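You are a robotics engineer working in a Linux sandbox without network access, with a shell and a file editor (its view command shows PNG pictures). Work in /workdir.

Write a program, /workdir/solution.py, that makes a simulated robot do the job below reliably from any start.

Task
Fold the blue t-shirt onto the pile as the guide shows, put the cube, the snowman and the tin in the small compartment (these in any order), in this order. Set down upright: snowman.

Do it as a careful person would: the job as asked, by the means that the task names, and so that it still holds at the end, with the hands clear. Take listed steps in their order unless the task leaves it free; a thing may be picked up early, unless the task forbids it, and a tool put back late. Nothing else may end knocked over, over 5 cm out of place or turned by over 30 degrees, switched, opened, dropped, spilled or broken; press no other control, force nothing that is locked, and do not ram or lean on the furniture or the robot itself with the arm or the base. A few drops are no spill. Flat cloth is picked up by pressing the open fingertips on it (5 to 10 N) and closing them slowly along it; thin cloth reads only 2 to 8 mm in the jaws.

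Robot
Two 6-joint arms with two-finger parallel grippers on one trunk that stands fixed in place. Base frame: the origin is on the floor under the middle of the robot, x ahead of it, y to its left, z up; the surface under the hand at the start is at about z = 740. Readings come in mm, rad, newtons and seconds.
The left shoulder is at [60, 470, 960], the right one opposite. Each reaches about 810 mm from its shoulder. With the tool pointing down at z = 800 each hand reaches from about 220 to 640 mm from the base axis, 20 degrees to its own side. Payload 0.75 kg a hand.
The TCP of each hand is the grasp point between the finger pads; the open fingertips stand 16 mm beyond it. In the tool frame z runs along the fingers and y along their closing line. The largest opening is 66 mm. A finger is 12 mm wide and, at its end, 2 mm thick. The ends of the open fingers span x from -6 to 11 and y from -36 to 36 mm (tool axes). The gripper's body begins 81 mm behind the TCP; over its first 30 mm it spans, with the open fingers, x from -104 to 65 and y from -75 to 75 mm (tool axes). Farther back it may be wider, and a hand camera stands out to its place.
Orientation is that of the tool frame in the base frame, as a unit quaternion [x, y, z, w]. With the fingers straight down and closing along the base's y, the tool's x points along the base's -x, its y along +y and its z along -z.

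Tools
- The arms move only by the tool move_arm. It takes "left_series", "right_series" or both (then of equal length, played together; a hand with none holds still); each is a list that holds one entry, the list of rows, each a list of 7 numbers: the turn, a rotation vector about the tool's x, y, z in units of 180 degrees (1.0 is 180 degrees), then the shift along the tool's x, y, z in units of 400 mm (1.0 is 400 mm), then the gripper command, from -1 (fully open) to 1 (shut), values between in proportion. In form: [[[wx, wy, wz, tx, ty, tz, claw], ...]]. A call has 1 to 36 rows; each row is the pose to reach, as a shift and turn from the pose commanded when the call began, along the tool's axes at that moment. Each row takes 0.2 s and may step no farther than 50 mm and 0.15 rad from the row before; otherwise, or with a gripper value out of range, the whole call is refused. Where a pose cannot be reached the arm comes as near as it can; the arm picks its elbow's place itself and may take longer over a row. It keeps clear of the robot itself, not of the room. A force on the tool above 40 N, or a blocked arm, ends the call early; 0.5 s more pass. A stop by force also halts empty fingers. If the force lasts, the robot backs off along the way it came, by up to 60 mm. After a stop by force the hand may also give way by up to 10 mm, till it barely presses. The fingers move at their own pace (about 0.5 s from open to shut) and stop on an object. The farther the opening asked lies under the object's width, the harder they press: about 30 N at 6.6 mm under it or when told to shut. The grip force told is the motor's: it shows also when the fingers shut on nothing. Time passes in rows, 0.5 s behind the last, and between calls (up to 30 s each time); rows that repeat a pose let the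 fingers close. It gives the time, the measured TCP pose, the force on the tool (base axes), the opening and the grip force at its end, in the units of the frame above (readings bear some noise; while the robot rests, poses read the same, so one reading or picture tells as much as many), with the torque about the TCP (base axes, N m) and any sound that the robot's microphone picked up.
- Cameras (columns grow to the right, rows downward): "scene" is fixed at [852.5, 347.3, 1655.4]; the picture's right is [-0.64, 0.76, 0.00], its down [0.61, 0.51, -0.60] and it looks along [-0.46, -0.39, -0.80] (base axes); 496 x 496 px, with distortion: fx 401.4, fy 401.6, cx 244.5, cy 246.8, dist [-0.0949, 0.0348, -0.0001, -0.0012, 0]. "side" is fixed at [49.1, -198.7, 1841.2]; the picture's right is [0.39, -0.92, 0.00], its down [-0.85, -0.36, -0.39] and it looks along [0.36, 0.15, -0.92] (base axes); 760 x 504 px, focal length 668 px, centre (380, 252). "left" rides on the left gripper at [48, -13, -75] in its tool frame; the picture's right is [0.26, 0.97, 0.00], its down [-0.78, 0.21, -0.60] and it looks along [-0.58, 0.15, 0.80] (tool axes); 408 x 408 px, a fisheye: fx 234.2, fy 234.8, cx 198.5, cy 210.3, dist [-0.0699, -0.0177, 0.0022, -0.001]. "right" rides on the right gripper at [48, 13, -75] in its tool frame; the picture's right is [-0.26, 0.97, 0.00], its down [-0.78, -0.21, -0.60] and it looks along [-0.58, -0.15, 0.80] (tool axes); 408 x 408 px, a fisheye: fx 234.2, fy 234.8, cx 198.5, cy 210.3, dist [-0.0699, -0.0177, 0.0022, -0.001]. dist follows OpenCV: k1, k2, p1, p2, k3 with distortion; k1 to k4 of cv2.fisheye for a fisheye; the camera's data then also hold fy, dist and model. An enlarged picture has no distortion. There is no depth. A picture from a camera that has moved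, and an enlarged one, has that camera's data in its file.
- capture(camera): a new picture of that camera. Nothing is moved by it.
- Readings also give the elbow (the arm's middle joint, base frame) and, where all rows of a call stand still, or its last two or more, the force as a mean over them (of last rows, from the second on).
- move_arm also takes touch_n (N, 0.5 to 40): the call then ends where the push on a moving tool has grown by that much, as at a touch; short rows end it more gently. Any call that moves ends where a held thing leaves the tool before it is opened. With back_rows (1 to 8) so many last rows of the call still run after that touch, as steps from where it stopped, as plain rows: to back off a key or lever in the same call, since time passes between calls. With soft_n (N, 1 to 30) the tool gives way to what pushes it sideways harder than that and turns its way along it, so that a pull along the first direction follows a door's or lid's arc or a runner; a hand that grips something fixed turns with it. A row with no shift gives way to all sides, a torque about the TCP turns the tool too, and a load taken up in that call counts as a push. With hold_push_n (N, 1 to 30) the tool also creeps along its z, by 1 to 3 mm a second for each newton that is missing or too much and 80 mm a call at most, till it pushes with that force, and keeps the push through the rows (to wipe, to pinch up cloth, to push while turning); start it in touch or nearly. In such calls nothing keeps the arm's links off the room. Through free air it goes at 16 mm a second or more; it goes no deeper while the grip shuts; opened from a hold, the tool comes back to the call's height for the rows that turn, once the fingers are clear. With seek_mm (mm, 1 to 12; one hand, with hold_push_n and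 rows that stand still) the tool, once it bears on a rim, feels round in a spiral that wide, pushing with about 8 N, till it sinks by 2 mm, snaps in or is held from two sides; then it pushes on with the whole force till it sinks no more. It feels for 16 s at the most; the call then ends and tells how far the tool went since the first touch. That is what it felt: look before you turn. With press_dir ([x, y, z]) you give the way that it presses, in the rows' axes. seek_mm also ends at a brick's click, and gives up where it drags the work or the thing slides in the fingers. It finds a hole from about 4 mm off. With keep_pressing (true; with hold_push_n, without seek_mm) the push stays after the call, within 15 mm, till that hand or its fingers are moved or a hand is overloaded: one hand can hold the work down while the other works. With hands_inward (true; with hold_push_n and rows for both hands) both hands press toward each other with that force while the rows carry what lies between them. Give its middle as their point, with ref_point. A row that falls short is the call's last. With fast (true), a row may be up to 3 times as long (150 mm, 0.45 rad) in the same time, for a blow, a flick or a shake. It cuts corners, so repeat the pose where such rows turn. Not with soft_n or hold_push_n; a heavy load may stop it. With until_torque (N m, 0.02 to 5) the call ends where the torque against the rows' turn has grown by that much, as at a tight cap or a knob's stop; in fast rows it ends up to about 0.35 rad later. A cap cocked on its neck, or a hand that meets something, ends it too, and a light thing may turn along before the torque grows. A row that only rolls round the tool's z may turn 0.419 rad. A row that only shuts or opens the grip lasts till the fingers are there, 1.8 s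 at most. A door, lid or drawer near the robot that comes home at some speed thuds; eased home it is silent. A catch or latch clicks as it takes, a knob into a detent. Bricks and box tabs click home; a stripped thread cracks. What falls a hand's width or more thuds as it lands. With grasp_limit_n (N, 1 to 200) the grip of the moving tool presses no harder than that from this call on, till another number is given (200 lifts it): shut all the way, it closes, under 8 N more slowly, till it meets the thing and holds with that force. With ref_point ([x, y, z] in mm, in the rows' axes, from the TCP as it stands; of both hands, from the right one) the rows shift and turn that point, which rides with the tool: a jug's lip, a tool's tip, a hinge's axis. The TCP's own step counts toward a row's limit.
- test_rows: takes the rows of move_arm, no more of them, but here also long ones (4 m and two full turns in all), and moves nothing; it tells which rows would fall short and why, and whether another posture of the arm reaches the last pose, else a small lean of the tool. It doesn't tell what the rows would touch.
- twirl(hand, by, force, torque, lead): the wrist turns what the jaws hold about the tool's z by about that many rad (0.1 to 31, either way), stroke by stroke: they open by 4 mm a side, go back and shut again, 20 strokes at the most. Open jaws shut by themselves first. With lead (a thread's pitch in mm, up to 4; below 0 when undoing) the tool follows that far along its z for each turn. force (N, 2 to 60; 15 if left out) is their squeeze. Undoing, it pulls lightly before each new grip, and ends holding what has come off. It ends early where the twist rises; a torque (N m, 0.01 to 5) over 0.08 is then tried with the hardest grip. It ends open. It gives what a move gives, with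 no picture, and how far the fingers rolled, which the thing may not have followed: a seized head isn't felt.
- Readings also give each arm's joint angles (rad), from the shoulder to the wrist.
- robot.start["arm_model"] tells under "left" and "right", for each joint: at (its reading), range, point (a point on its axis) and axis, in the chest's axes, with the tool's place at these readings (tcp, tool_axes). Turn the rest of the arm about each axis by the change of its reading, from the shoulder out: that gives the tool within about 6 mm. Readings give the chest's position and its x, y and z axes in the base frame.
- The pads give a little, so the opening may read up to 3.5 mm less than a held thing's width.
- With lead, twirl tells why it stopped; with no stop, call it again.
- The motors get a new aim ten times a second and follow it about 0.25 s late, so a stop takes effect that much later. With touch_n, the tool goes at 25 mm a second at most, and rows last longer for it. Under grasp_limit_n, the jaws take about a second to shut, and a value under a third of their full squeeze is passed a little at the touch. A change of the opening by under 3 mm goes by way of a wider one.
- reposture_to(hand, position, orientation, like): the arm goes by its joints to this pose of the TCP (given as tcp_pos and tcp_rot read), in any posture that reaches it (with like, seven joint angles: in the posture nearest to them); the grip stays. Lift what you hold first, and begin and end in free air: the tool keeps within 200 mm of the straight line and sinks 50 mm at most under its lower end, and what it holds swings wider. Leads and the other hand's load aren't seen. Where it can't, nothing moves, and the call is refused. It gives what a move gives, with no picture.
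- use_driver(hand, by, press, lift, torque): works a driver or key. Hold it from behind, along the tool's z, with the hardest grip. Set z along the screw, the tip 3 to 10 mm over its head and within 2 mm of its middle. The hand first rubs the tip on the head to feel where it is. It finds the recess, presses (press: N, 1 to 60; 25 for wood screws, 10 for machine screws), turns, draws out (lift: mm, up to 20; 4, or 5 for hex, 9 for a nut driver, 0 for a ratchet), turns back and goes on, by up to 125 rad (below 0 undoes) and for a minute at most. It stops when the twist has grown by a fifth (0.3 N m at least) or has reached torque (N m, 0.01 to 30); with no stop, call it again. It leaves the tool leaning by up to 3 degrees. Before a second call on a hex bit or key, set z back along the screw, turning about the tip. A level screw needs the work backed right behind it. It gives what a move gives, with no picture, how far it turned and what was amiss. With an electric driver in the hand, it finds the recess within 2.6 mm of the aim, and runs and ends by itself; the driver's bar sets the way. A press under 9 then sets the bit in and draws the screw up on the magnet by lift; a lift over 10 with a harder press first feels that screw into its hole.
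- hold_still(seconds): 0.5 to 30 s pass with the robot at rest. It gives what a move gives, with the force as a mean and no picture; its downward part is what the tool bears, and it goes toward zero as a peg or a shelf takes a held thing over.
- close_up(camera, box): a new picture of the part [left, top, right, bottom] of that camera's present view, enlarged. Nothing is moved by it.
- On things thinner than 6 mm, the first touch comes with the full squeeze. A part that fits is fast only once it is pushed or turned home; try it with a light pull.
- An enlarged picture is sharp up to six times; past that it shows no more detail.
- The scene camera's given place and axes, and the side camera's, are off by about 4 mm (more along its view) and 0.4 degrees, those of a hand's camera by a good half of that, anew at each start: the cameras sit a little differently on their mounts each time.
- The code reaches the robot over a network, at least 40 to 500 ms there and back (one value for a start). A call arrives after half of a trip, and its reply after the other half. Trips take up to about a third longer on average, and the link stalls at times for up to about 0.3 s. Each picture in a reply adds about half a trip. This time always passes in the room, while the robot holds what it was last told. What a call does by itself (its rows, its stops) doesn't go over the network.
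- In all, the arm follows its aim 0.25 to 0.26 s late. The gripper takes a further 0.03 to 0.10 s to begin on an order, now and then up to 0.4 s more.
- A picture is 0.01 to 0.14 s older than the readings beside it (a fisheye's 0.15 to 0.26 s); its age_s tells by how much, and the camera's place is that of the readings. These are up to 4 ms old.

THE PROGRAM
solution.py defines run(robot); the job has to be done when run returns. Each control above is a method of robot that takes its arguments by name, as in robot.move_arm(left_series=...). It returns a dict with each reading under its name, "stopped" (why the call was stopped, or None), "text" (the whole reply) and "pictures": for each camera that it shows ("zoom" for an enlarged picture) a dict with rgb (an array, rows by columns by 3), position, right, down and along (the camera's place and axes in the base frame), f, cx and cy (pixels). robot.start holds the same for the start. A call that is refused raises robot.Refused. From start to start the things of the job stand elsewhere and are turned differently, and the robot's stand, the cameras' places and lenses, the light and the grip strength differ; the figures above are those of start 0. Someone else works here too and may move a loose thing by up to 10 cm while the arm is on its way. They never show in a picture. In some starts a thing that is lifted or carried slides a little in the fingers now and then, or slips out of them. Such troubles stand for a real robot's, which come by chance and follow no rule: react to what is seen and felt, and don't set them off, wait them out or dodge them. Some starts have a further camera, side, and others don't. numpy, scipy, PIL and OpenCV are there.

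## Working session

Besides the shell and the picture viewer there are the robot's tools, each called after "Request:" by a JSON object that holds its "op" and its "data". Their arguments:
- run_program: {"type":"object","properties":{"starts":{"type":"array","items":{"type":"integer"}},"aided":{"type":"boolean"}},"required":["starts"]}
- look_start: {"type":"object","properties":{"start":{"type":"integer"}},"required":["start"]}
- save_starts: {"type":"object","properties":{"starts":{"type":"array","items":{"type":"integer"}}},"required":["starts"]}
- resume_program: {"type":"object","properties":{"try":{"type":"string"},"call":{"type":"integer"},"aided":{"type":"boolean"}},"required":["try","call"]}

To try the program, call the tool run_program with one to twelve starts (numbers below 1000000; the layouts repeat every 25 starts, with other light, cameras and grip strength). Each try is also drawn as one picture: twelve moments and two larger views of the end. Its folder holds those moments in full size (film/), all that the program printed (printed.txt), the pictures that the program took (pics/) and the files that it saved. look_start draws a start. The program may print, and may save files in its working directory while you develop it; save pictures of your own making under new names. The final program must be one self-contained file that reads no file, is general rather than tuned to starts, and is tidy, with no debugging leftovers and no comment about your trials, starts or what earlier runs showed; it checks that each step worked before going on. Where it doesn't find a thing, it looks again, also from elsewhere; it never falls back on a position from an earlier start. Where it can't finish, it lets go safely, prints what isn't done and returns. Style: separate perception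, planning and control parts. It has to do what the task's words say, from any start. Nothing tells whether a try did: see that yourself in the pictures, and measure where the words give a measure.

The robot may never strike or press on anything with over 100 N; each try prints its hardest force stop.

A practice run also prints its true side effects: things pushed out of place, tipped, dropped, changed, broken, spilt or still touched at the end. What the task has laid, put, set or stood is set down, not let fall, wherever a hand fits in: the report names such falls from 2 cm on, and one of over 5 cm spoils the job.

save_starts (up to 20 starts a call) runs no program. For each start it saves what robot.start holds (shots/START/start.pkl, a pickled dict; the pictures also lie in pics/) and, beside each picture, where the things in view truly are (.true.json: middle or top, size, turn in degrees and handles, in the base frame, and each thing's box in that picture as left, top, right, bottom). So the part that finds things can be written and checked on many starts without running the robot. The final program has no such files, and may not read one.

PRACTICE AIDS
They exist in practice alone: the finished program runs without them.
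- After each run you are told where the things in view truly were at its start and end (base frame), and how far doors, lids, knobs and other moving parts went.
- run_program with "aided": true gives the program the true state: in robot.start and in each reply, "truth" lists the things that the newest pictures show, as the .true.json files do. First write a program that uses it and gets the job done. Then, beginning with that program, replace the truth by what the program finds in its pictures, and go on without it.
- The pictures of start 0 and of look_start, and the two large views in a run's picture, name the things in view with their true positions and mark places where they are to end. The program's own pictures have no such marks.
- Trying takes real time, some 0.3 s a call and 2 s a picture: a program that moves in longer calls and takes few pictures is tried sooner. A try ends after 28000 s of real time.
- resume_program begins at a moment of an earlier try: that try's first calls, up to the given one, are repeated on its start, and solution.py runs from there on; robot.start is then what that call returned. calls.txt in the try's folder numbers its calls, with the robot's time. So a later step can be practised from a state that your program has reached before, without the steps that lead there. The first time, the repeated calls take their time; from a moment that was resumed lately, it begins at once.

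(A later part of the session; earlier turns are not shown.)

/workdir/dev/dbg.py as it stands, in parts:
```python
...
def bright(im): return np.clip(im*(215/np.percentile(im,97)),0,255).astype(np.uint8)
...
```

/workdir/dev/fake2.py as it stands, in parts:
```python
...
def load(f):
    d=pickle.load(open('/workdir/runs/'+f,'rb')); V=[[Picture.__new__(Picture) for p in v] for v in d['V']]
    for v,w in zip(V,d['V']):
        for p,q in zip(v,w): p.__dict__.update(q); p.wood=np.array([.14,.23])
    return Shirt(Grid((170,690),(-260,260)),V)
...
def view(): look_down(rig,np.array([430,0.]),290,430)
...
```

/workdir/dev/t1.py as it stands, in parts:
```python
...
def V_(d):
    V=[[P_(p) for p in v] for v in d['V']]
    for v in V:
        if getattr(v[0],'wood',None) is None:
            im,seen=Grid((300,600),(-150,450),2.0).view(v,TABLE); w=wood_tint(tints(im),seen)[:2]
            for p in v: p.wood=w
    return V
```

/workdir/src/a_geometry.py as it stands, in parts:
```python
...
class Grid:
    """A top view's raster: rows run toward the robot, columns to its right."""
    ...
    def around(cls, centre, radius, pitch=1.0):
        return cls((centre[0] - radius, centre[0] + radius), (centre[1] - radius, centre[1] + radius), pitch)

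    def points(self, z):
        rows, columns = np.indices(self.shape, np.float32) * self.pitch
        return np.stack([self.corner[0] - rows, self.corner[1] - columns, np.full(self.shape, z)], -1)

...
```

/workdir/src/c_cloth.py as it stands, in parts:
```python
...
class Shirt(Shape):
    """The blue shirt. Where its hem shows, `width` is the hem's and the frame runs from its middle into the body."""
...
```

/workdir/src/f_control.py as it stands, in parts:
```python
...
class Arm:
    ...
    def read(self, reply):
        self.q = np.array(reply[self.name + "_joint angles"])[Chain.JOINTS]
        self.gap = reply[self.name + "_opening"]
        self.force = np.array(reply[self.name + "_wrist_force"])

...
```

```bash
cd /workdir; cat src/f_hands.py src/g_setup.py dev/dbg.py dev/x_common.py dev/e13.py; cat build.sh dev/ed.py dev/sheet.py
```

```text
def pinch(rig, grips, press=7.0, hover=25.0):
    """Takes hold of cloth: the open fingertips press on it and close slowly. Tells whether every hand holds some."""
    if any(grip.rotation is None for grip in grips.values()):
        orient_grips(rig.arms, grips)
    rig.travel(**{hand: Step(at(grip.point, grip.z + hover + 45), grip.rotation, grip.opening)
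                  for hand, grip in grips.items()})
    rig.move(**{hand: Step(at(grip.point, grip.z + hover), speed=150) for hand, grip in grips.items()})
    rig.trim(*grips)
    steps = {}
    for hand, grip in grips.items():
        z = grip.z + 8 * abs(grip.rotation[2, 0]) + grip.opening / 2 * abs(grip.rotation[2, 1])
        low = z - grip.opening / 2 * abs(grip.rotation[2, 1])
        steps[hand] = [Step(at(grip.point, z), speed=80), Step(press=press, seconds=0.4),
                       Step(at(grip.end, low), press=press, opening=0, seconds=1.0)]
    rig.move(False, **steps)
    for hand in grips:
        arm = rig.arms[hand]
        arm.trim, arm.least_gap = np.zeros(6), CLOTH_GAP if arm.gap > CLOTH_GAP else None
    return all(rig.arms[hand].least_gap for hand in grips)


def let_go(rig, away, opening=30.0):
    """Opens hands and takes each away through its list of shifts."""
    steps = {}
    for hand, shifts in away.items():
        arm = rig.arms[hand]
        arm.least_gap, steps[hand] = None, [Step(opening=opening, seconds=0.4)]
        for shift in shifts:
            position = arm.position + shift
            steps[hand].append(Step(position, eased(arm.chain, position, arm.rotation), speed=150))
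    rig.move(**steps)


def lay_off(rig, onward, opening=36.0):
    """Lets go of laid cloth: one finger stays while the other opens the way `onward`, so the edge can unroll there."""
    steps = {}
    for hand, way in onward.items():
        arm = rig.arms[hand]
        free = arm.position + at(way * opening / 2, 2)
        arm.least_gap = None
        steps[hand] = [Step(position, eased(arm.chain, position, arm.rotation), opening, speed=120, seconds=0.6)
                       for position in (free, free + at(way * 5, 55))]
    rig.move(**steps)


def stretch(rig, most, pull=8.0):
    """Draws the hands apart till the cloth between them holds them back. Gives the span at which it is just taut."""
    left, right = rig.arms["left"], rig.arms["right"]
    while True:
        between = left.position - right.position
        lag = norm(between) - norm(left.pose()[0] - right.pose()[0])
        if lag > pull or norm(between) > most:
            return norm(between) - lag - 6
        rig.move(**{hand: Step(rig.arms[hand].position + SIDE[hand] * 6 * unit(between)) for hand in HANDS})


def abreast(rig, stations, span):
    """Ways for both hands, `span` apart along y, whose middle passes these points."""
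    between = rig.arms["left"].position - rig.arms["right"].position
    return {hand: [(np.add(station, (0, SIDE[hand] * span / 2, 0)),
                    yaw_of(rig.arms[hand].rotation) + wrap(90 - heading(between))) for station in stations]
            for hand in HANDS}


# ======================================================================================================================
# The job: getting to know the table and the arms
# ======================================================================================================================

def table_points(x_range, y_range, pitch):
    return Grid(x_range, y_range, pitch).points(TABLE).reshape(-1, 3)


def rest(rig, hand):
    """Takes a hand out of the scene camera's view of the work."""
    work = table_points((250, 700), (-550, 450), 40)
    rig.swing(hand, *rest_pose(rig.arms[hand].chain, hand, rig.scene.position, work))


def map_table(rig):
    for hand in HANDS:
        rest(rig, hand)
    pictures = rig.scene_pictures(table_points((180, 820), (-620, 680), 20), 110)
    rig.table.add(pictures)
    rig.learn_wood("scene", pictures)
    return pictures


def calibrate(rig, hand):
    """Shows the hand's camera the table from varied poses, and learns from that how the arm's readings are off."""
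    arm = rig.arms[hand]
    poses = calibration_poses(arm.chain, hand)
    rig.swing(hand, poses[0][0] + 50 * UP, poses[0][1])
    pictures = []
    for position, rotation in poses:
        rig.move(**{hand: Step(position, rotation)})
        rig.wait()
        first = len(arm.calibration.sightings) < 2
        pictures.append(rig.hand_picture(hand))
        sighting = rig.table.locate(pictures[-1], (35, 12, 4) if first else (10, 4))
        if sighting:
            arm.calibration.learn(arm.q, *sighting)
            arm.position, arm.rotation = arm.calibration.pose(arm.aim_q)
    rig.learn_wood(hand, pictures)
    if len(arm.calibration.sightings) < 4:
        raise Trouble(f"the {hand} hand's camera does not find its place over the table")


def hand_views(rig, hand, points, tiles=1):
    """Enlarged pictures from a hand at rest that cover these points as far as it sees them."""
    whole = rig.hand_cameras[hand]
    whole.position, whole.axes = rig.arms[hand].calibration.camera(rig.arms[hand].q)
    pixels = np.clip(whole.project(points), 8, np.array(whole.rgb.shape[1::-1]) - 8)
    low, high = pixels.min(0), pixels.max(0)
    edges = np.linspace(low[0], high[0], tiles + 1)
    return [rig.hand_picture(hand, [int(v) for v in (a - 3, low[1], b + 3, high[1])]) for a, b in zip(edges, edges[1:])]


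def look_down(rig, centre, radius, height=420.0, hands=HANDS, tiles=2):
    """Empty hands look down at a part of the table. Gives each one's pictures."""
    poses = {hand: view_pose(rig.arms[hand].chain, centre, height, 170 if len(hands) > 1 else 0) for hand in hands}
    rig.travel(**{hand: Step(*pose, OPEN) for hand, pose in poses.items()})
    for hand in hands:
        if not rig.arms[hand].synced:
            rig.swing(hand, *poses[hand])
    rig.wait()
    ring = np.array([at(centre[:2] + radius * direction(a), TABLE) for a in range(0, 360, 20)])
    return [hand_views(rig, hand, ring, tiles) for hand in hands]
# ---- development helpers
import pickle, time, sys, os, traceback
T0=time.time()
class Spy:
    def __init__(s,robot):
        s.r=robot; s.start=robot.start; s.Refused=robot.Refused; s.truth=robot.start.get('truth'); s.n=0; s.t=robot.start.get('time_s',0); s.last=robot.start; s.things={}
        for t in s.truth or []: s.things[t['name']]=t
    def __getattr__(s,name):
        f=getattr(s.r,name)
        def call(**k):
            s.n+=1; r=f(**k); s.t=r.get('time_s',s.t)
            if 'time_s' in r: s.last=r
            for t in r.get('truth') or []: s.things[t['name']]=t
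            return r
        return call
def r1(v): return np.round(np.asarray(v,float),1).tolist()
def r0(v): return np.round(np.asarray(v,float)).astype(int).tolist()
def log(rig,tag,*hands):
    s=f"[{rig.robot.n} t={rig.robot.t} real={time.time()-T0:.0f}] {tag}"
    for h in hands:
        a=rig.arms[h]; p,R=a.pose(); s+=f" | {h[0]} aim={r0(a.position)} d={r1(p-a.position)} rot={r1(np.degrees(turn_vector(R@a.rotation.T)))} F={r0(a.force)} gap={a.gap} q={r0(np.degrees(a.q))}"
    note(s)
def keep(name,obj): pickle.dump(obj,open(name+'.pkl','wb'))
def save(name,im): cv2.imwrite(name+'.jpg',np.ascontiguousarray(im[...,::-1]) if im.ndim==3 else im,[1,92])
def note(*a):
    with open('log.txt','a') as f: print(*a,file=f)
def truth_shirt(rig):
    t=rig.robot.things.get('blue baby t-shirt')
    return '' if not t else f"hem={r0(t['own_corners'][:2])} sl={r0(t['own_corners'][2:])} neck={r0(t['neck'])} open={t.get('lies_open')} top={t.get('top_z')}"
def scene_shot(rig,name,c,rad):
    for cam in ('scene','side'):
        if cam not in rig.fixed: continue
        P=rig.fixed[cam]; c=np.array(c,float); u=P.project(c); k=P.focal[0]*rad/norm(c-P.position); H,W=P.rgb.shape[:2]
        try:
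            r=rig.robot.close_up(camera=cam,box=[int(v) for v in (max(0,u[0]-k),max(0,u[1]-k),min(W,u[0]+k),min(H,u[1]+k))])
            im=r['pictures']['zoom']['rgb']; o=(im.shape[1]-im.shape[0])//2; save(f'{name}_{cam}',bright(im[:,o:o+im.shape[0]]))
        except Exception as e: note('no shot',e)
def bright(im): return np.clip(im*(215/np.percentile(im,97)),0,255).astype(np.uint8)
def begin(robot):
    import re
    number=int(re.search(r'start(\d+)',os.getcwd()).group(1)); f=f'/workdir/cache/start{number}.pkl'; spy=Spy(robot)
    resumed='arm_model' not in robot.start or robot.start.get('time_s',0)>0
    if resumed: spy.start=pickle.load(open(f,'rb'))
    else: pickle.dump(dict(robot.start),open(f,'wb'))
    fixed={c:Picture(p) for c,p in spy.start['pictures'].items() if c in('scene','side')}
    rig=Rig(spy); rig.fixed=fixed; rig.number=number; rig.resumed=resumed
    if resumed:
        rig.wait()
        for a in rig.arms.values(): a.opening=a.gap
    return rig
def T(rig):
    t=rig.robot.things['blue baby t-shirt']; c=np.array(t['own_corners'])[:,:2]
    return dict(h1=c[0],h2=c[1],s1=c[2],s2=c[3],neck=np.array(t['neck'][:2]))
def wrapped(name,after):
    f=globals()[name]
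    def g(rig,*a,**k):
        r=f(rig,*a,**k); after(rig,r,*a); return r
    globals()[name]=g
wrapped('pinch',lambda rig,r,grips,*a: log(rig,f'pinch {r} '+' '.join(f"yaw{yaw_of(g.rotation):.0f}/lean{lean_of(g.rotation):.0f}" for g in grips.values()),*grips))
wrapped('stretch',lambda rig,r,*a: log(rig,f'stretch {r:.0f}'))
def top(rig,name,c,rad=290,height=430,z=TABLE+4):
    V=look_down(rig,np.array(c,float),rad,height); g=Grid.around(c,rad,1.0)
    im=bright(g.view(V[1],z)[0]); keep(name,dict(V=[[p.__dict__ for p in v] for v in V],things=dict(rig.robot.things)))
    s=Shirt(g,V,z); save(name,im); log(rig,name+f' area={len(s.points)} '+truth_shirt(rig)); return s
def setup(robot):
    rig=begin(robot); f=f'/workdir/cache/{rig.number}.pkl'
    if os.path.exists(f):
        d=pickle.load(open(f,'rb'))
        for h in HANDS: rig.arms[h].calibration.x=d[h]; rig.arms[h].restart()
        for h in HANDS: rig.swing(h,*view_pose(rig.arms[h].chain,np.array([430,SIDE[h]*60]),420,170))
        for h in HANDS: rig.learn_wood(h,[rig.hand_picture(h)])
        rig.edge=find_edge(rig); note('edge',rig.edge)
        return rig
    pics=map_table(rig); keep('map',dict(pics=[p.__dict__ for p in pics],things=dict(rig.robot.things)))
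    for h in HANDS:
        calibrate(rig,h); rig.move(**{h:Step(*view_pose(rig.arms[h].chain,np.array([430,SIDE[h]*100]),420))})
    pickle.dump({h:rig.arms[h].calibration.x for h in HANDS},open(f,'wb')); rig.edge=find_edge(rig); note('edge',rig.edge); return rig
def find_edge(rig):
    V=look_down(rig,np.array([330,0.]),200,400); g=Grid((170,340),(-200,200))
    im=g.view(V[0],TABLE)[0].astype(float); p=np.percentile(np.log(im[...,0]+5),80,axis=1); d=p[:-4]-p[4:]; d[p[4:]<2]=0
    return g.corner[0]-(d.argmax()+2)
def run(robot):
    try: main(robot)
    except Exception: note(traceback.format_exc())
def by_sleeves(rig,shirt,near,y0,tag):
    tips=shirt.tips(); c=shirt.points.mean(0); tip,inw=max(tips,key=lambda t:norm(t[0]-c)-0.25*(t[0]-c)[1]); x=near+150
    L,R=rig.arms['left'],rig.arms['right']
    rig.move(left=Step([330,380+y0,1000],tool(-30,30)))
    if not pinch(rig,dict(right=Grip(tip+15*inw,heading(inw)+90,46,30)),hover=45): return let_go(rig,dict(right=[60*UP]))
    rig.glide(right=[(R.position+90*UP,yaw_of(R.rotation)),([x,y0,1050],50),([x-20,y0+130,1190],60),([x-20,y0+170,1080],60),([x,y0+50,1030],55),([x,y0-230,950],35)])
    c=np.array([x,y0+40.]); V=look_down(rig,c,170,330,('left',),1); s=Shirt(Grid.around(c,170),V); tip=s.points[s.points[:,1].argmax()]; inw=s.inward(tip)
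    pinch(rig,dict(left=Grip(tip+13*inw,heading(inw)+90,36,45))); span=norm(L.position-R.position)+30
    rig.glide(lean=15,left=[(L.position+60*UP,yaw_of(L.rotation)),([near+270,y0+span/2,1040],-60)],right=[(R.position+40*UP,35),([near+270,y0-span/2,1040],60)])
    span=stretch(rig,430)
    rig.glide(lean=15,**abreast(rig,[(near+320,y0,990),(near+180,y0,830),(near+50,y0,756)],span))
    let_go(rig,{h:[(0,SIDE[h]*15,60)] for h in HANDS},35)
def by_shoulders(rig,shirt,collar,near,y0,tag):
    grips={}; F=(collar or shirt).frame
    for side in (1,-1):
        hand='left' if side*F.across[1]>0 else 'right'
        if collar: v=side*98; grips[hand]=Grip.on_edge(F.world(collar.along(v)[1],v),-F.along,18,slack=25)
        else:
            edge=np.abs(shirt.across(min(shirt.sleeve(side)[:,0])-25)[(1+side)//2]); v=side*(edge+16)
            grips[hand]=Grip.on_edge(F.world(shirt.along(v)[0],v),F.along,20,slack=25)
    if not pinch(rig,grips): return let_go(rig,{h:[60*UP] for h in HANDS})
    L,R=rig.arms['left'],rig.arms['right']; span=norm(L.position-R.position)
    ways=abreast(rig,[(near+100,y0,1000),(near+5,y0,1100)],span)
    rig.glide(lean=15 if collar else 0,**{h:[(rig.arms[h].position+50*UP,yaw_of(rig.arms[h].rotation))]+w for h,w in ways.items()})
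    if not collar: span=stretch(rig,span+50,6)
    scene_shot(rig,tag+'_hang',[near,y0,940],260); log(rig,'hang '+truth_shirt(rig))
    rig.glide(lean=15 if collar else 0,**abreast(rig,[(near-25,y0,1060),(near+60,y0,1000),(near+190,y0,830),(near+(295 if collar else 280),y0,750)],span))
    lay_off(rig,{h:np.array([1.,0]) for h in HANDS},30)
def arc(rig,hand,start,end,height,count=8):
    arm=rig.arms[hand]; steps=[]
    for a in np.arange(1,count+1)/count*np.pi:
        p=start+(end-start)*(1-np.cos(a))/2+UP*height*np.sin(a); steps.append(Step(p,eased(arm.chain,p,arm.rotation),speed=150))
    return steps
def side_fold(rig,shirt,F,side,variant,layer):
    shirt.set_frame(F); same='left' if side>0 else 'right'; other='right' if side>0 else 'left'; inward=-side*F.across; k=(1+side)//2; line=81
    v=shirt.across(15)[k]; corner=F.world(shirt.along(v-side*15)[0],v)
    if variant%2==0: hem=Grip.on_edge(corner+5*F.along,unit(inward+0.6*F.along),26,margin=3,slack=0)
    else: hem=Grip.on_edge(corner+12*F.along,unit(inward+0.45*F.along),18,margin=5,slack=5)
    sl=shirt.sleeve(side); tip=sl[(side*sl[:,1]).argmax()]; u=tip[0]-(5,18,5,18)[variant]
    cuff=Grip.on_edge(F.world(u,shirt.across(u)[k]),inward,(18,18,20,20)[variant],slack=10,scoop=(0,0,22,22)[variant])
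    grips={same:cuff,other:hem}; pinch(rig,grips); steps={}
    for h,g in grips.items():
        r=side*F.local(g.end)[1]-line; end=at(g.end+inward*(2*r-(4 if g is hem else 4)),TABLE+(10 if g is hem else 12+layer))
        steps[h]=arc(rig,h,at(g.end,TABLE+3),end,22 if g is hem else 0.55*r)
    rig.move(**steps); log(rig,'folded',*grips)
    lay_off(rig,{h:inward for h in grips})
def length_fold(rig,shirt,variant):
    F=shirt.frame; grips={}; w=shirt.across(15); mid=w.mean(); half=(w[1]-w[0])/2-(20 if variant%2 else 28)
    for h in HANDS:
        v=mid+SIDE[h]*half; grips[h]=Grip.on_edge(F.world(shirt.along(v)[0],v),F.along,22,slack=10)
    pinch(rig,grips); target=2*(shirt.length-178)-8; ways={}
    for h,g in grips.items():
        u,v=F.local(g.end); ways[h]=arc(rig,h,at(g.end,TABLE+3),at(F.world(target-u,v-mid),TABLE+20),85 if variant<2 else 115,12)
    rig.move(**ways); log(rig,'length',*HANDS); scene_shot(rig,'length',[*F.world(200,0),760],230)
    lay_off(rig,{h:F.along for h in HANDS})
def transfer(rig,shirt,P,variant):
    F=shirt.frame; u0=np.median([shirt.along(v)[0] for v in (-20,0,20)]); length=shirt.u.max()-u0; edge=F.world(u0,0); R=rig.arms['right']
    rig.move(left=Step([330,380,1000],tool(-30,30)))
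    if variant==0: g=Grip.on_edge(edge,F.along,30,10,slack=0,yaw=90)
    if variant==1: g=Grip.on_edge(edge,F.along,30,10,slack=0,yaw=90,scoop=15)
    if variant>=2: g=Grip.on_edge(edge,F.along,30,10,slack=0,yaw=90,scoop=(30,40)[variant-2]); g.end=edge+(28,38)[variant-2]*F.along
    pinch(rig,dict(right=g),hover=30); scene_shot(rig,'t_pinch',at(F.world(u0+80,0),760),170)
    r=length-25; yaw=F.angle+90; pivot=u0+length
    up=[(at(F.world(pivot-r*np.cos(a)-12*a,0),TABLE+4+r*np.sin(a)),yaw) for a in np.radians([20,40,60])]
    high=784+r+30; far=P.world(89-20,0)
    rig.glide(speed=150,right=up+[(at(F.world(pivot-80,-20),high),yaw)]); scene_shot(rig,'t_hang',R.position-70*UP,170)
    mid=(R.position[:2]+far)/2
    rig.glide(speed=170,right=[(at(mid,high),(yaw+P.angle-90)/2),(at(far,high),P.angle-90)]); scene_shot(rig,'t_over',R.position-90*UP,170); log(rig,'over '+truth_shirt(rig),'right')
    down=[(at(P.world(89+8-r*np.cos(a)-8*np.cos(a),0),784+10+r*np.sin(a)),P.angle-90) for a in np.radians([80,60,40,20,0])]
    rig.glide(speed=120,right=down); log(rig,'laid','right'); scene_shot(rig,'t_laid',at(P.origin,790),170)
    lay_off(rig,dict(right=-P.along),44)
    V=look_down(rig,P.origin,170,380,('right',),1); g=Grid.around(P.origin,160,0.6); im=bright(g.view(V[0],795)[0]); keep('pile',dict(V=[[p.__dict__ for p in v] for v in V],things=dict(rig.robot.things)))
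    cv2.polylines(im,[g.pixels(P.world(np.array([1,1,-1,-1])*89,np.array([1,-1,-1,1])*81.5)).astype(np.int32)],True,(255,255,0),1); save('pile',im); scene_shot(rig,'t_end',at(P.origin,790),150); log(rig,'end '+truth_shirt(rig)); note(rig.robot.things['blue baby t-shirt'])
def main(robot):
    rig=setup(robot); near=max(rig.edge+22,252); y0=0; variant=rig.number//25%4; c=[near+170,y0]
    for k in range(6):
        s=top(rig,f'top{k}',c); hem=len(s.points)>48000 and s.square_end((222,278),range(360)); collar=s.collar()
        sleeves=hem and [len(s.sleeve(i)) for i in (1,-1)]; note('hem',hem and r0([*s.frame.origin,s.frame.angle,s.width,s.length]),sleeves,s.print_shows,bool(collar))
        if hem and s.length>318 and min(sleeves)>2200 and abs(wrap(s.frame.angle))<15: break
        if k==4: return
        if collar and abs(wrap(collar.frame.angle))<50: by_shoulders(rig,s,collar,near,y0,f'g{k}')
        elif hem and abs(wrap(s.frame.angle))>140 and min(sleeves)>700: by_shoulders(rig,s,None,near,y0,f'g{k}')
        else: by_sleeves(rig,s,near,y0,f'g{k}')
    F=s.frame; length=s.length; save('flat',cv2.imread(f'top{k}.jpg')[...,::-1])
    side_fold(rig,s,F,1,variant,0); s=top(rig,'side1',c); s.width=250; s.set_frame(F); note('sides',[r0(np.nan_to_num(s.across(u))) for u in range(15,310,40)])
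    side_fold(rig,s,F,-1,variant,5); s=top(rig,'side2',c); s.set_frame(F); note('sides',[r0(np.nan_to_num(s.across(u))) for u in range(15,310,40)])
    s.centre_on_sides(15,280); F=s.frame; s.length=s.u.max(); length_fold(rig,s,variant); s=top(rig,'half',c,z=750); s.set_frame(F); note('size',r0([s.u.min(),s.u.max(),s.v.min(),s.v.max()]))
    s.centre_on_sides(s.u.min()+20,s.u.max()-45)
    t={3:(393,-378,6),20:(484,-412,-3),22:(408,-406,16)}[rig.number%25]; transfer(rig,s,Frame(t,t[2]),variant)
#!/bin/bash
cd /workdir
if [ -n "$1" ]; then cat src/*.py dev/dbg.py "$@" > solution.py; else cat src/*.py > solution.py; fi
python3 -m py_compile solution.py && wc -l solution.py
def sub(f,a,b,n=1):
    s=open('/workdir/'+f).read(); assert a in s,(f,a); open('/workdir/'+f,'w').write(s.replace(a,b,n))
def between(f,a,b,new):
    s=open('/workdir/'+f).read(); i=s.index(a); j=s.index(b,i+1) if b else len(s); open('/workdir/'+f,'w').write(s[:i]+new+s[j:])
import sys,cv2,numpy as np,os
# usage: sheet.py run cell starts(,) names(,)  -> tmp/m.png ; double views are cut to their right half
run,cell=sys.argv[1],int(sys.argv[2]); rows=[]
for s in sys.argv[3].split(','):
    row=[]
    for n in sys.argv[4].split(','):
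        f=f'runs/{run}_start{s}/{n}.jpg'; im=cv2.imread(f) if os.path.exists(f) else np.zeros((9,9,3),np.uint8)
        if im.shape[1]==2*im.shape[0]: im=im[:,im.shape[0]:]
        k=cell/max(im.shape[:2]); im=cv2.resize(im,None,fx=k,fy=k,interpolation=cv2.INTER_AREA if k<1 else cv2.INTER_CUBIC); c=np.zeros((cell,cell,3),np.uint8); c[:im.shape[0],:im.shape[1]]=im[:cell,:cell]
        for col,w in (((0,0,0),3),((0,255,255),1)): cv2.putText(c,f'{s}:{n}',(4,14),0,0.45,col,w)
        row.append(c)
    rows.append(np.hstack(row))
per=int(sys.argv[5]) if len(sys.argv)>5 else 1
while len(rows)%per: rows.append(rows[0]*0)
cv2.imwrite(sys.argv[6] if len(sys.argv)>6 else 'tmp/m.png',np.vstack([np.hstack(rows[i:i+per]) for i in range(0,len(rows),per)]))
```

```bash
cd /workdir; cat src/b_calib.py dev/fake.py dev/fake2.py dev/t1.py; ls runs; ls runs/013_start3 | head -50
```

```text
# ======================================================================================================================
# Perception: the table's grain, and where the hands truly are
# ======================================================================================================================

def grow(mask, radius):
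    """The mask grown by a radius in pixels, or shrunk by a negative one."""
    size = 2 * int(round(abs(radius))) + 1
    disc = cv2.getStructuringElement(cv2.MORPH_ELLIPSE, (size, size))
    return (cv2.dilate if radius > 0 else cv2.erode)(mask.astype(np.uint8), disc) > 0


def tints(image, blur=1.0):
    """Per pixel: the logarithms of red over green, of green over blue and of green."""
    logs = np.log(cv2.GaussianBlur(image.astype(np.float32), (0, 0), blur) + 3)
    return np.stack([logs[..., 0] - logs[..., 1], logs[..., 1] - logs[..., 2], logs[..., 1]], -1)


def wood_tint(tint, seen):
    warm = seen & (tint[..., 0] > 0.03) & (tint[..., 1] > 0.08) & (tint[..., 2] > 3.9) & (tint[..., 2] < 5.35)
    return np.median(tint[warm][::7], axis=0) if warm.sum() > 100 else np.array([0.15, 0.28, 5.0])


def wood_mask(image, seen):
    tint = tints(image, 1.5)
    off = tint - wood_tint(tint, seen)
    return seen & (np.abs(off[..., 0]) < 0.07) & (np.abs(off[..., 1]) < 0.11) & (off[..., 2] > -0.55)


def grain(image, seen):
    """The fine pattern of the bare wood in a top view, and where the wood is bare."""
    bare = grow(wood_mask(image, seen), -3)
    weight = bare.astype(np.float32)
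    grey = np.log(image.astype(np.float32).sum(-1) + 15) * weight
    fine, coarse = [cv2.GaussianBlur(grey, (0, 0), s) / (cv2.GaussianBlur(weight, (0, 0), s) + 1e-6) for s in (1, 4.5)]
    return np.clip(fine - coarse, -0.03, 0.03) * weight, bare


class TableMap:
    """The table's grain as the scene camera shows it. A hand's picture of it tells where that hand is."""

    def __init__(self):
        self.grid = Grid((150, 850), (-650, 750))
        self.pattern = np.zeros(self.grid.shape, np.float32)
        self.known = np.zeros(self.grid.shape, bool)

    def add(self, pictures):
        pattern, bare = grain(*self.grid.view(pictures, TABLE))
        fresh = bare & ~self.known
        self.pattern[fresh] = pattern[fresh]
        self.known |= bare

    def matches(self, picture, search, half):
        """Table points where the picture puts a patch of grain, and where the map has that patch."""
        low = np.maximum(picture.position[:2].round() - 260, self.grid.xy(self.grid.shape[::-1]))
        high = np.minimum(picture.position[:2].round() + 260, self.grid.corner)
        grid = Grid((low[0], high[0]), (low[1], high[1]))
        left, top = self.grid.pixels(grid.corner).astype(int)
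        window = np.s_[top:top + grid.shape[0], left:left + grid.shape[1]]
        reference, known = self.pattern[window], self.known[window]
        image, seen = grid.view([picture], TABLE)
        offset = grid.points(TABLE) - picture.position
        pattern, bare = grain(image, seen & (np.hypot(offset[..., 0], offset[..., 1]) < -1.25 * offset[..., 2]))
        pairs, reach = [], half + search
        for i in range(reach, grid.shape[0] - reach, 14):
            for j in range(reach, grid.shape[1] - reach, 14):
                patch = np.s_[i - half:i + half, j - half:j + half]
                if not bare[i, j] or bare[patch].mean() < 0.9 or known[patch].mean() < 0.8:
                    continue
                score = cv2.matchTemplate(reference[i - reach:i + reach, j - reach:j + reach], pattern[patch],
                                          cv2.TM_CCOEFF_NORMED)
                a, b = np.unravel_index(score.argmax(), score.shape)
                if score[a, b] > 0.35 and 0 < a < 2 * search and 0 < b < 2 * search:
                    fine = [0.5 * (s[0] - s[2]) / (s[0] - 2 * s[1] + s[2] - 1e-9)
                            for s in (score[a, b - 1:b + 2], score[a - 1:a + 2, b])]
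                    pairs.append([(j, i), (j + b - search + fine[0], i + a - search + fine[1])])
        pairs = grid.xy(np.array(pairs).reshape(-1, 2, 2))
        return pairs[:, 0], pairs[:, 1]

    def locate(self, picture, searches):
        """Corrects the picture's pose. Gives rays in the camera's axes with the table points they show, or None."""
        for search in searches:
            shown, true = self.matches(picture, search, 22 if search > 6 else 18)
            if len(shown) < 15:
                return None
            _, agree = cv2.findHomography(shown, true, cv2.RANSAC, 3.0 if search > 6 else 2.0)
            if agree is None or agree.sum() < 12:
                return None
            agree = agree[:, 0] > 0
            rays = unit(np.c_[shown[agree], np.full(agree.sum(), TABLE)] - picture.position) @ picture.axes
            true = true[agree]

            def misfit(x):
                miss = table_miss(picture.position + x[:3], turn(x[3:]) @ picture.axes, rays, true)
                return np.r_[miss.ravel(), x[:3] / 30, x[3:] / 0.15]

            x = least_squares(misfit, np.zeros(6), loss="soft_l1", f_scale=0.5, x_scale=[1] * 3 + [0.005] * 3).x
            picture.position, picture.axes = picture.position + x[:3], turn(x[3:]) @ picture.axes
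        return (rays, true) if agree.sum() >= 30 and agree.mean() > 0.75 else None


def table_miss(position, axes, rays, points):
    """By how much a camera's rays miss their table points."""
    rays = rays @ np.swapaxes(axes, -1, -2)
    position = position[..., None, :]
    return (position + rays * (TABLE - position[..., 2:]) / rays[..., 2:])[..., :2] - points


class Calibration:
    """From an arm's joint readings to its true pose: joint offsets, sag, and the mounts of the arm and its camera."""

    SPREAD = np.array([0.04, 0.015, 0.015, 0.08, 0.04, 0.06, 0.002, 0.004, 0.01,
                       8, 8, 5, 0.007, 0.007, 0.007, 2.5, 2.5, 2.5, 0.004, 0.004, 0.004])
    PIVOT = np.array([400.0, 0.0, TABLE])
    SAMPLES = 40

    def __init__(self, chain, q, picture):
        self.chain = chain
        tip, rot = chain.forward(q)[:2]
        self.camera_place, self.camera_axes = (picture.position - tip) @ rot, rot.T @ picture.axes
        self.x = np.zeros(len(self.SPREAD))
        self.sightings = []

    def offsets(self, q, x):
        return x[:6] + self.chain.weight_torques(q) * np.array([0, x[6], x[7], 0, x[8], 0])

    def pose(self, q, x=None):
        x = self.x if x is None else x
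        tip, rot = self.chain.forward(q + self.offsets(q, x))[:2]
        mount = turn(x[12:15])
        return self.PIVOT + x[9:12] + (tip - self.PIVOT) @ mount.T, mount @ rot

    def camera(self, q, x=None):
        x = self.x if x is None else x
        tip, rot = self.pose(q, x)
        return tip + rot @ (self.camera_place + x[15:18]), rot @ turn(x[18:21]) @ self.camera_axes

    def readings(self, position, rotation, near):
        """The joint readings, close to `near`, at which the hand truly has this pose."""
        mount = turn(self.x[12:15])
        position = self.PIVOT + (position - self.PIVOT - self.x[9:12]) @ mount
        true = self.chain.inverse(position, mount.T @ rotation, near + self.x[:6])
        return true - self.offsets(true - self.x[:6], self.x)

    def learn(self, q, rays, points):
        pick = np.linspace(0, len(rays) - 1, self.SAMPLES).astype(int)
        self.sightings.append((q, rays[pick], points[pick]))
        qs, rays, points = [np.array(column) for column in zip(*self.sightings)]

        def misfit(y):
            miss = table_miss(*self.camera(qs, y * self.SPREAD), rays, points)
            return np.r_[0.4 * miss.ravel(), y]

        fit = least_squares(misfit, self.x / self.SPREAD, loss="soft_l1", max_nfev=12)
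        self.x = fit.x * self.SPREAD


# a kinematic stand-in for the robot, to catch plain errors before a run
import pickle,sys,os,numpy as np
n=int(sys.argv[1]) if len(sys.argv)>1 else 3
src=open('/workdir/solution.py').read(); os.makedirs(f'/tmp/fake_start{n}',exist_ok=True); os.chdir(f'/tmp/fake_start{n}')
if os.path.exists('log.txt'): os.remove('log.txt')
exec(src.replace("else: pickle.dump(dict(robot.start),open(f,'wb'))",""))
class Fake:
    class Refused(Exception): pass
    def __init__(s):
        s.start=pickle.load(open(f'/workdir/shots/{n%25}/start.pkl','rb')); s.state=dict(s.start)
        s.truth=list(pickle.load(open(sys.argv[2] if len(sys.argv)>2 else '/workdir/runs/008_start20/top1.pkl','rb'))['things'].values()); s.start['truth']=s.truth
        s.ch={h:Chain(s.start['arm_model'][h],np.array(s.start['chest position'])) for h in HANDS}
        s.q={h:np.array(s.start[h+'_joint angles'])[Chain.JOINTS] for h in HANDS}; s.t=0
    def reply(s,dt,**k):
        s.t+=dt
        for h in HANDS: s.state[h+'_joint angles']=np.insert(s.q[h],2,0).tolist()
        return dict(s.state,time_s=round(s.t,1),text='',truth=s.truth,**k)
    def hold_still(s,seconds): return s.reply(seconds)
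    def reposture_to(s,hand,position,orientation,like):
        R=Rotation.from_quat(orientation).as_matrix(); s.q[hand]=s.ch[hand].inverse(np.array(position)+TIP*R[:,2],R,np.array(like)[Chain.JOINTS]); return s.reply(3)
    def move_arm(s,**k):
        for h in HANDS:
            if h+'_series' not in k: continue
            rows=k[h+'_series'][0]; assert len(rows)<=36; c=s.ch[h]; p,R=c.forward(s.q[h])[:2]; p=p-TIP*R[:,2]; last=(p,R); bad=None
            for r in rows:
                R1=R@turn(np.array(r[:3])*np.pi); p1=p+R@np.array(r[3:6])*400
                assert norm(p1-last[0])<50 and norm(turn_vector(last[1].T@R1))<0.15; last=(p1,R1)
                q=c.inverse(p1+TIP*R1[:,2],R1,s.q[h]); st=norm(p1+(TIP-c.hand_length)*R1[:,2]-c.shoulder)
                if st>600 or (q<c.limits[:,0]+.03).any() or (q>c.limits[:,1]-.03).any() or np.abs(q-s.q[h]).max()>0.5 or q[4]<0.08: bad=(h,r0(p1),round(st),r0(np.degrees(q)),r0(np.degrees(q-s.q[h])))
                s.q[h]=q
            if bad: note('!!',*bad)
            s.state[h+'_opening']=round(max(3,(1-rows[-1][6])*33),1)
        room=clearance({h:type('A',(),dict(chain=s.ch[h])) for h in HANDS},{h:s.ch[h].forward(s.q[h])[:2] for h in HANDS})
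        if room<8: note('!! room',round(room))
        return s.reply(0.2*len(rows)+0.5)
    def close_up(s,camera,box): return s.reply(0.3,pictures=dict(zoom=s.start['pictures'][camera]))
    def capture(s,camera): return s.reply(0.3)
if 'footprint' in globals() and len(sys.argv)<4:
    footprint=lambda grid,*a,**k: np.linalg.norm(grid.points(0)[...,:2]-grid.xy(np.array(grid.shape[::-1])/2),axis=-1)<80
    find_edge=lambda rig:250
run(Fake()); print(open('log.txt').read())
# dry run of the cloth steps on saved outlines
import sys; sys.argv=[sys.argv[0],'3']
src=open('/workdir/dev/fake.py').read().split("if 'footprint' in globals()")[0]; exec(src)
def load(f):
    d=pickle.load(open('/workdir/runs/'+f,'rb')); V=[[Picture.__new__(Picture) for p in v] for v in d['V']]
    for v,w in zip(V,d['V']):
        for p,q in zip(v,w): p.__dict__.update(q); p.wood=np.array([.14,.23])
    return Shirt(Grid((170,690),(-260,260)),V)
find_edge=lambda rig:250; bright=lambda im:im
rig=setup(Fake()); heap=load('011_start53/top0.pkl'); half=load('011_start53/top1.pkl'); half.square_end((222,278),range(360)); flat=load('011_start3/top2.pkl'); flat.square_end((222,278),range(360))
def view(): look_down(rig,np.array([430,0.]),290,430)
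S=Shirt; Shirt=lambda *a:heap; by_sleeves(rig,heap,272,0,'a'); view(); by_shoulders(rig,half,None,272,0,'a'); view(); by_shoulders(rig,flat,flat.collar(),272,0,'a'); view()
flat.points=flat.points-(35,0); flat.set_frame(Frame(flat.frame.origin-(35,0),flat.frame.angle))
for v in (0,3):
    for side in (1,-1): note('variant',v,side); side_fold(rig,flat,flat.frame,side,v,0); view()
flat.points=flat.points[np.abs(flat.v)<82]; flat.set_frame(flat.frame); length_fold(rig,flat,0); view()
flat.points=flat.points[flat.u>150]; flat.set_frame(flat.frame); rig.robot.things['blue baby t-shirt']={'own_corners':np.zeros((4,3)),'neck':[0,0]}
for v,t in ((0,(393,-378,6)),(2,(484,-412,-3)),(3,(385,-330,-22))): transfer(rig,flat,Frame(t,t[2]),v); view()
print(open('log.txt').read())
import glob
for f in sorted(glob.glob('src/*.py'))+['dev/dbg.py']: exec(open(f).read())
def P_(d):
    p=Picture.__new__(Picture); p.__dict__.update(d); return p
def V_(d):
    V=[[P_(p) for p in v] for v in d['V']]
    for v in V:
        if getattr(v[0],'wood',None) is None:
            im,seen=Grid((300,600),(-150,450),2.0).view(v,TABLE); w=wood_tint(tints(im),seen)[:2]
            for p in v: p.wood=w
    return V
003_start0
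004_start0
005_start16
005_start21
005_start3
005_start6
006_start10
006_start21
006_start3
006_start4
007_start20
007_start22
007_start24
007_start3
008_start20
008_start22
008_start24
008_start28
008_start3
008_start45
008_start47
008_start49
008_start53
008_start70
008_start72
008_start74
009_start20
009_start22
009_start24
009_start28
009_start3
009_start45
009_start47
009_start49
009_start53
009_start70
009_start72
009_start74
010_start28
011_start20
011_start22
011_start24
011_start28
011_start3
011_start45
011_start47
011_start49
011_start53
011_start70
011_start72
011_start74
012_start20
012_start22
012_start28
012_start3
012_start45
012_start47
012_start53
012_start70
012_start72
012_start78
012_start95
012_start97
013_start20
013_start22
013_start28
013_start3
013_start45
013_start47
013_start53
013_start70
013_start72
013_start78
013_start95
013_start97
calls.txt
film
film.png
flat.jpg
g1_hang_scene.jpg
g1_hang_side.jpg
log.txt
pics
printed.txt
side1.jpg
side1.pkl
solution.py
top0.jpg
top0.pkl
top1.jpg
top1.pkl
top2.jpg
top2.pkl
```

View /workdir/start0/pics/000_scene.png

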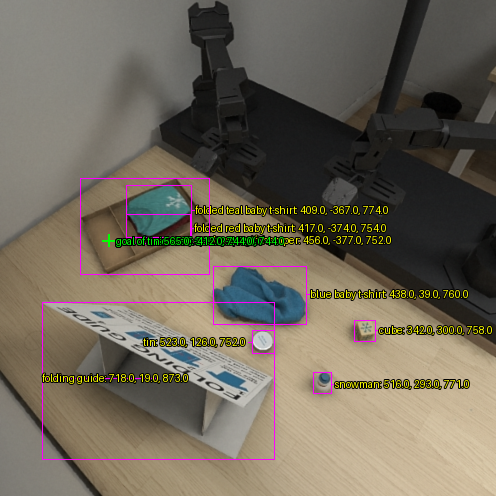

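```bash
cd /workdir; python3 dev/sheet.py 013 330 3,20,22,28,45,47 top1,top2,top3,side1,side2; cat shots/3/pics/000_scene.true.json | head -c 3500
```

```text
{"time_s": 0.0, "things": [{"name": "blue baby t-shirt", "centre": [404.0, -33.0, 760.0], "corners": [[313.0, -76.0, 742.0], [423.0, -144.0, 762.0], [448.0, 75.0, 751.0], [393.0, 88.0, 761.0]], "top_z": 795.0, "own_corners": [[361.0, -9.0, 741.0], [392.0, -15.0, 742.0], [343.0, 1.0, 743.0], [432.0, -88.0, 741.0]], "lies_open": 0.28, "neck": [414.0, 36.0, 742.0], "box": [226, 245, 305, 313]}, {"name": "cube", "centre": [403.0, 265.0, 758.0], "size": [36.0, 36.0, 36.0], "yaw": 93.0, "tilt": 0, "foot_top_z": [740.0, 776.0], "box": [195, 344, 219, 372]}, {"name": "small compartment", "top": [555.0, -360.0, 744.0], "size": [208.0, 82.0], "yaw": -85.0}, {"name": "snowman", "centre": [402.0, 355.0, 771.0], "size": [40.0, 40.0, 62.0], "yaw": 91.0, "tilt": 0, "foot_top_z": [740.0, 802.0], "box": [176, 367, 199, 401]}, {"name": "tin", "centre": [314.0, 231.0, 752.0], "size": [50.0, 50.0, 24.0], "yaw": 147.0, "tilt": 0, "foot_top_z": [740.0, 764.0], "box": [244, 348, 270, 374]}, {"name": "folded teal baby t-shirt", "centre": [393.0, -378.0, 774.0], "size": [163.0, 178.0, 20.0], "yaw": -84.0, "tilt": 0, "foot_top_z": [764.0, 784.0], "box": [276, 193, 343, 225]}, {"name": "folded red baby t-shirt", "centre": [403.0, -371.0, 754.0], "size": [163.0, 178.0, 20.0], "yaw": -87.0, "tilt": 0, "foot_top_z": [742.0, 766.0], "box": [274, 205, 340, 233]}, {"name": "brown gift hamper", "centre": [441.0, -369.0, 752.0], "size": [220.0, 320.0, 24.0], "yaw": -85.0, "tilt": 0, "foot_top_z": [740.0, 764.0], "box": [226, 188, 352, 246]}, {"name": "folding guide", "centre": [758.0, -106.0, 873.0], "size": [420.0, 193.0, 265.0], "yaw": -98.0, "tilt":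 0, "foot_top_z": [740.0, 1005.0], "box": [57, 115, 213, 289]}]}
```

View /workdir/tmp/m.png

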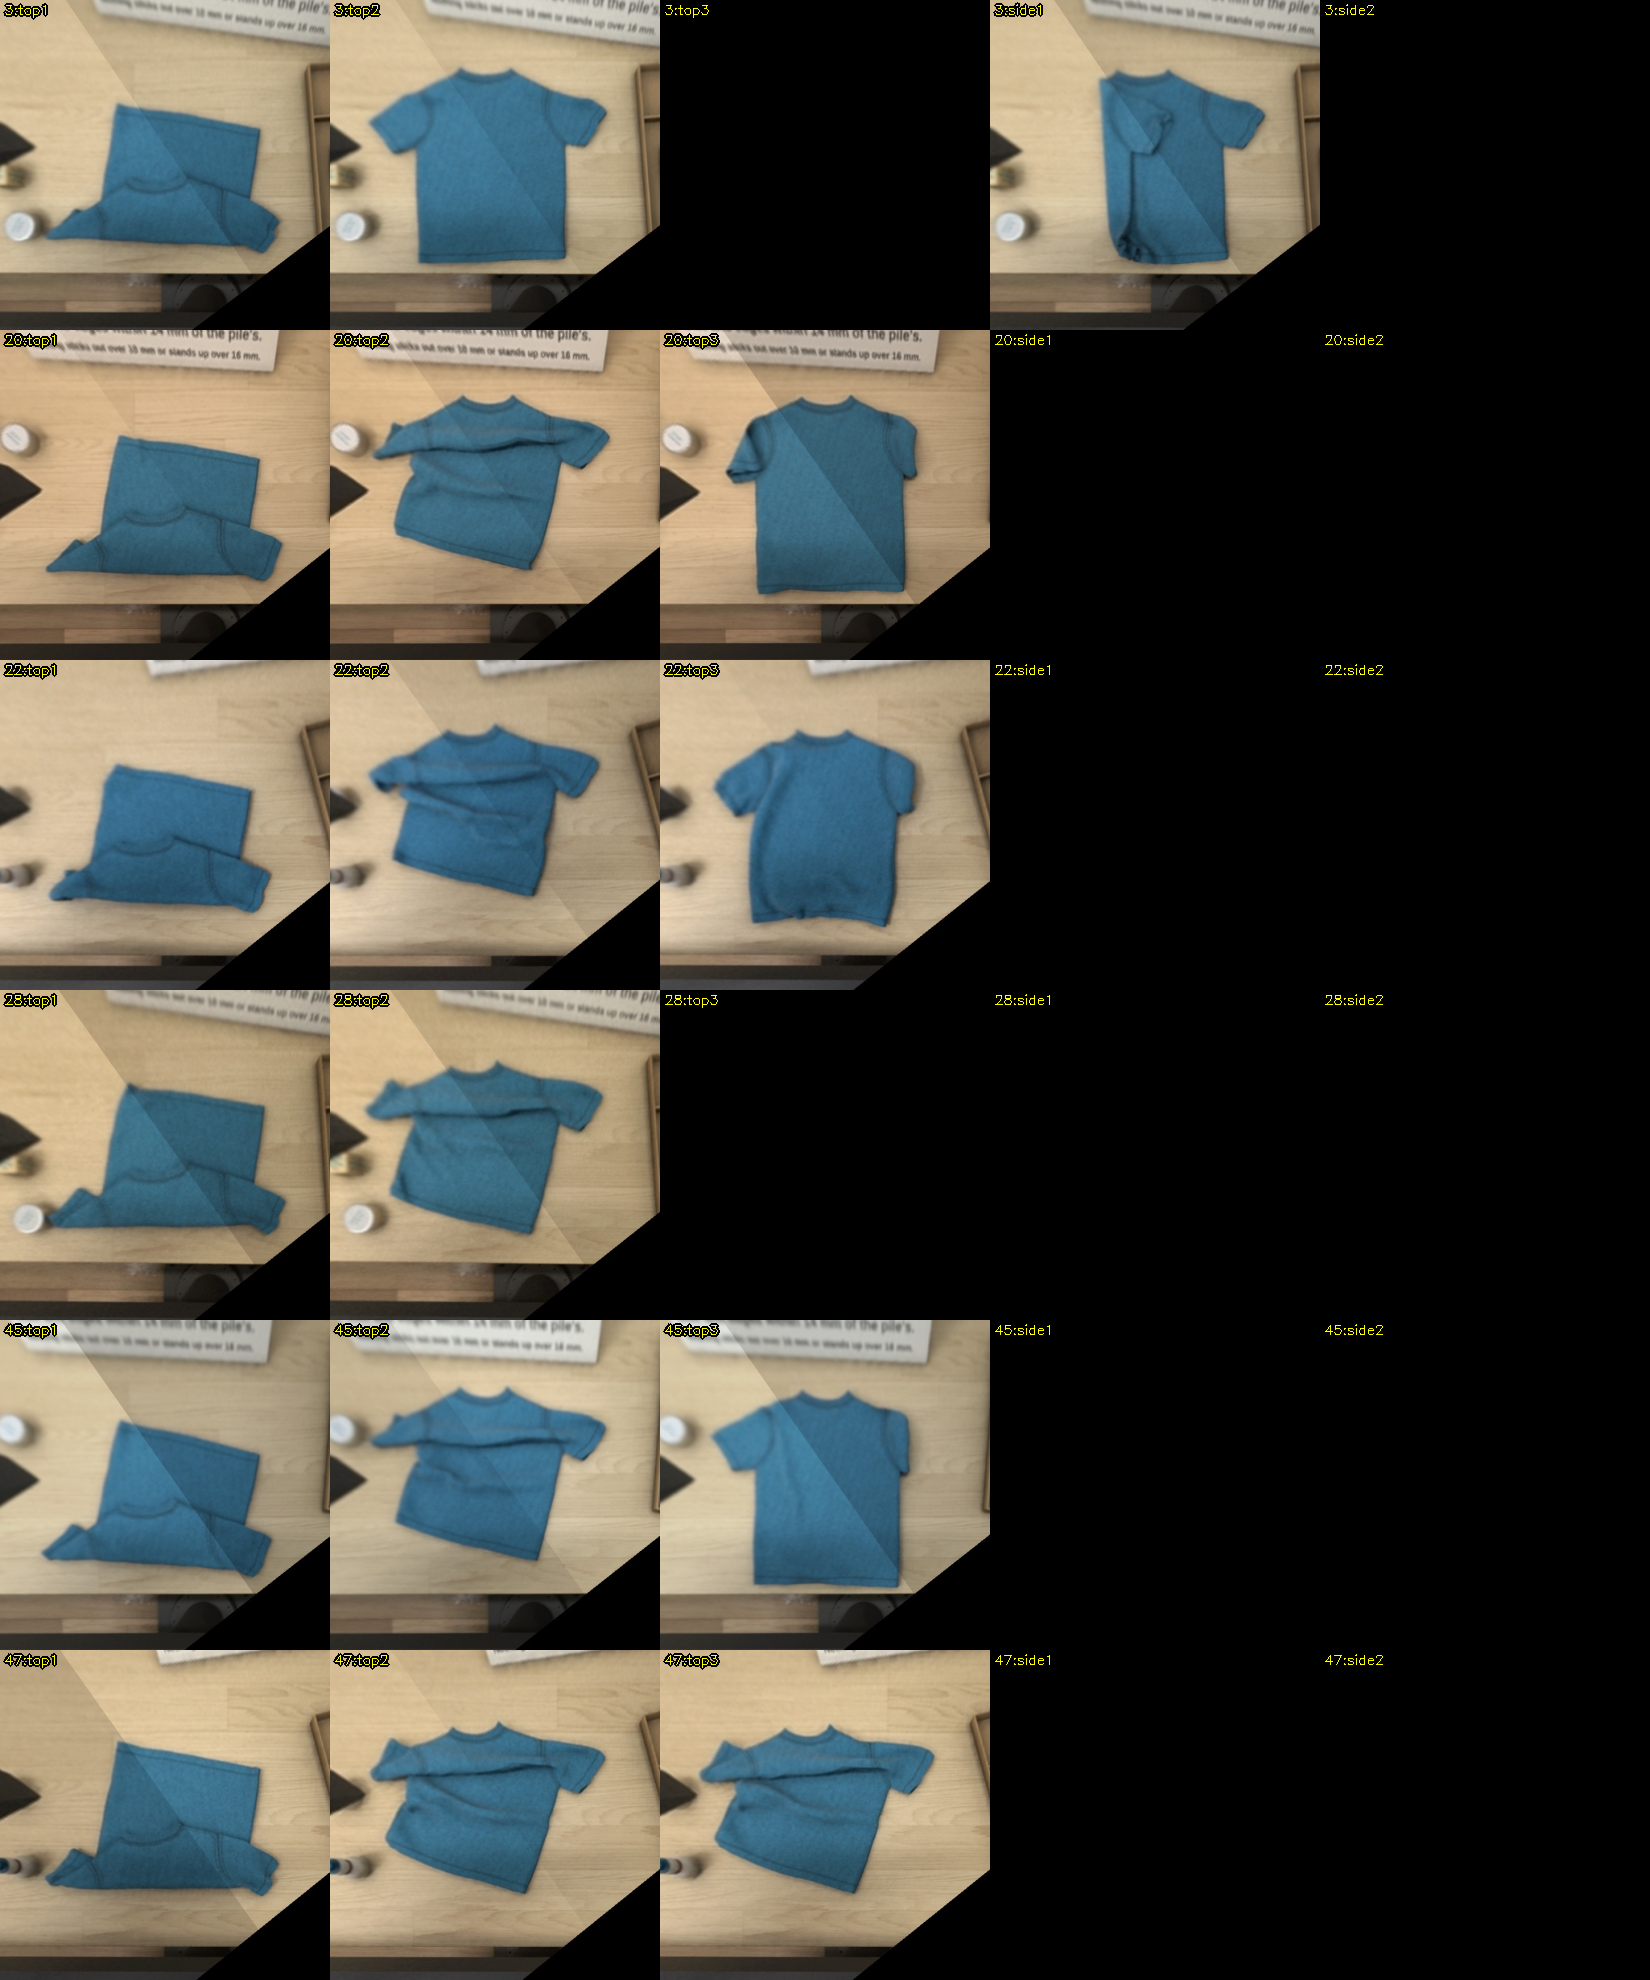

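```bash
cd /workdir; cat > dev/v7.py <<'E'
exec(open('dev/t1.py').read())
cells=[]
for f in sorted(glob.glob('runs/01[23]_start*/top1.pkl')):
    d=pickle.load(open(f,'rb')); V=V_(d)
    g=Grid((170,690),(-290,290)); s=Shirt(g,V)
    tip=s.points[s.points[:,1].argmax()]
    h=Grid.around(tip+(25,-60),85,0.65); im=bright(h.view(V[0],746)[0]).copy()
    cv2.putText(im,f[5:8]+f[14:16],(3,12),0,0.45,(255,255,0),1); cells.append(im[:260,:260])
while len(cells)%6: cells.append(cells[0]*0)
cv2.imwrite('tmp/m.png',np.vstack([np.hstack(cells[i:i+6]) for i in range(0,len(cells),6)])[...,::-1])
E
python3 dev/v7.py; python3 - <<'E'
import pickle,numpy as np
s=pickle.load(open('/workdir/shots/3/start.pkl','rb')); print(np.degrees(s['arm_model']['right']['range']).round())
E
```

```text
[[-175.  175.]
 [-104.   70.]
 [   0.    0.]
 [   2.  178.]
 [-175.  175.]
 [-105.  126.]
 [-175.  175.]]
```

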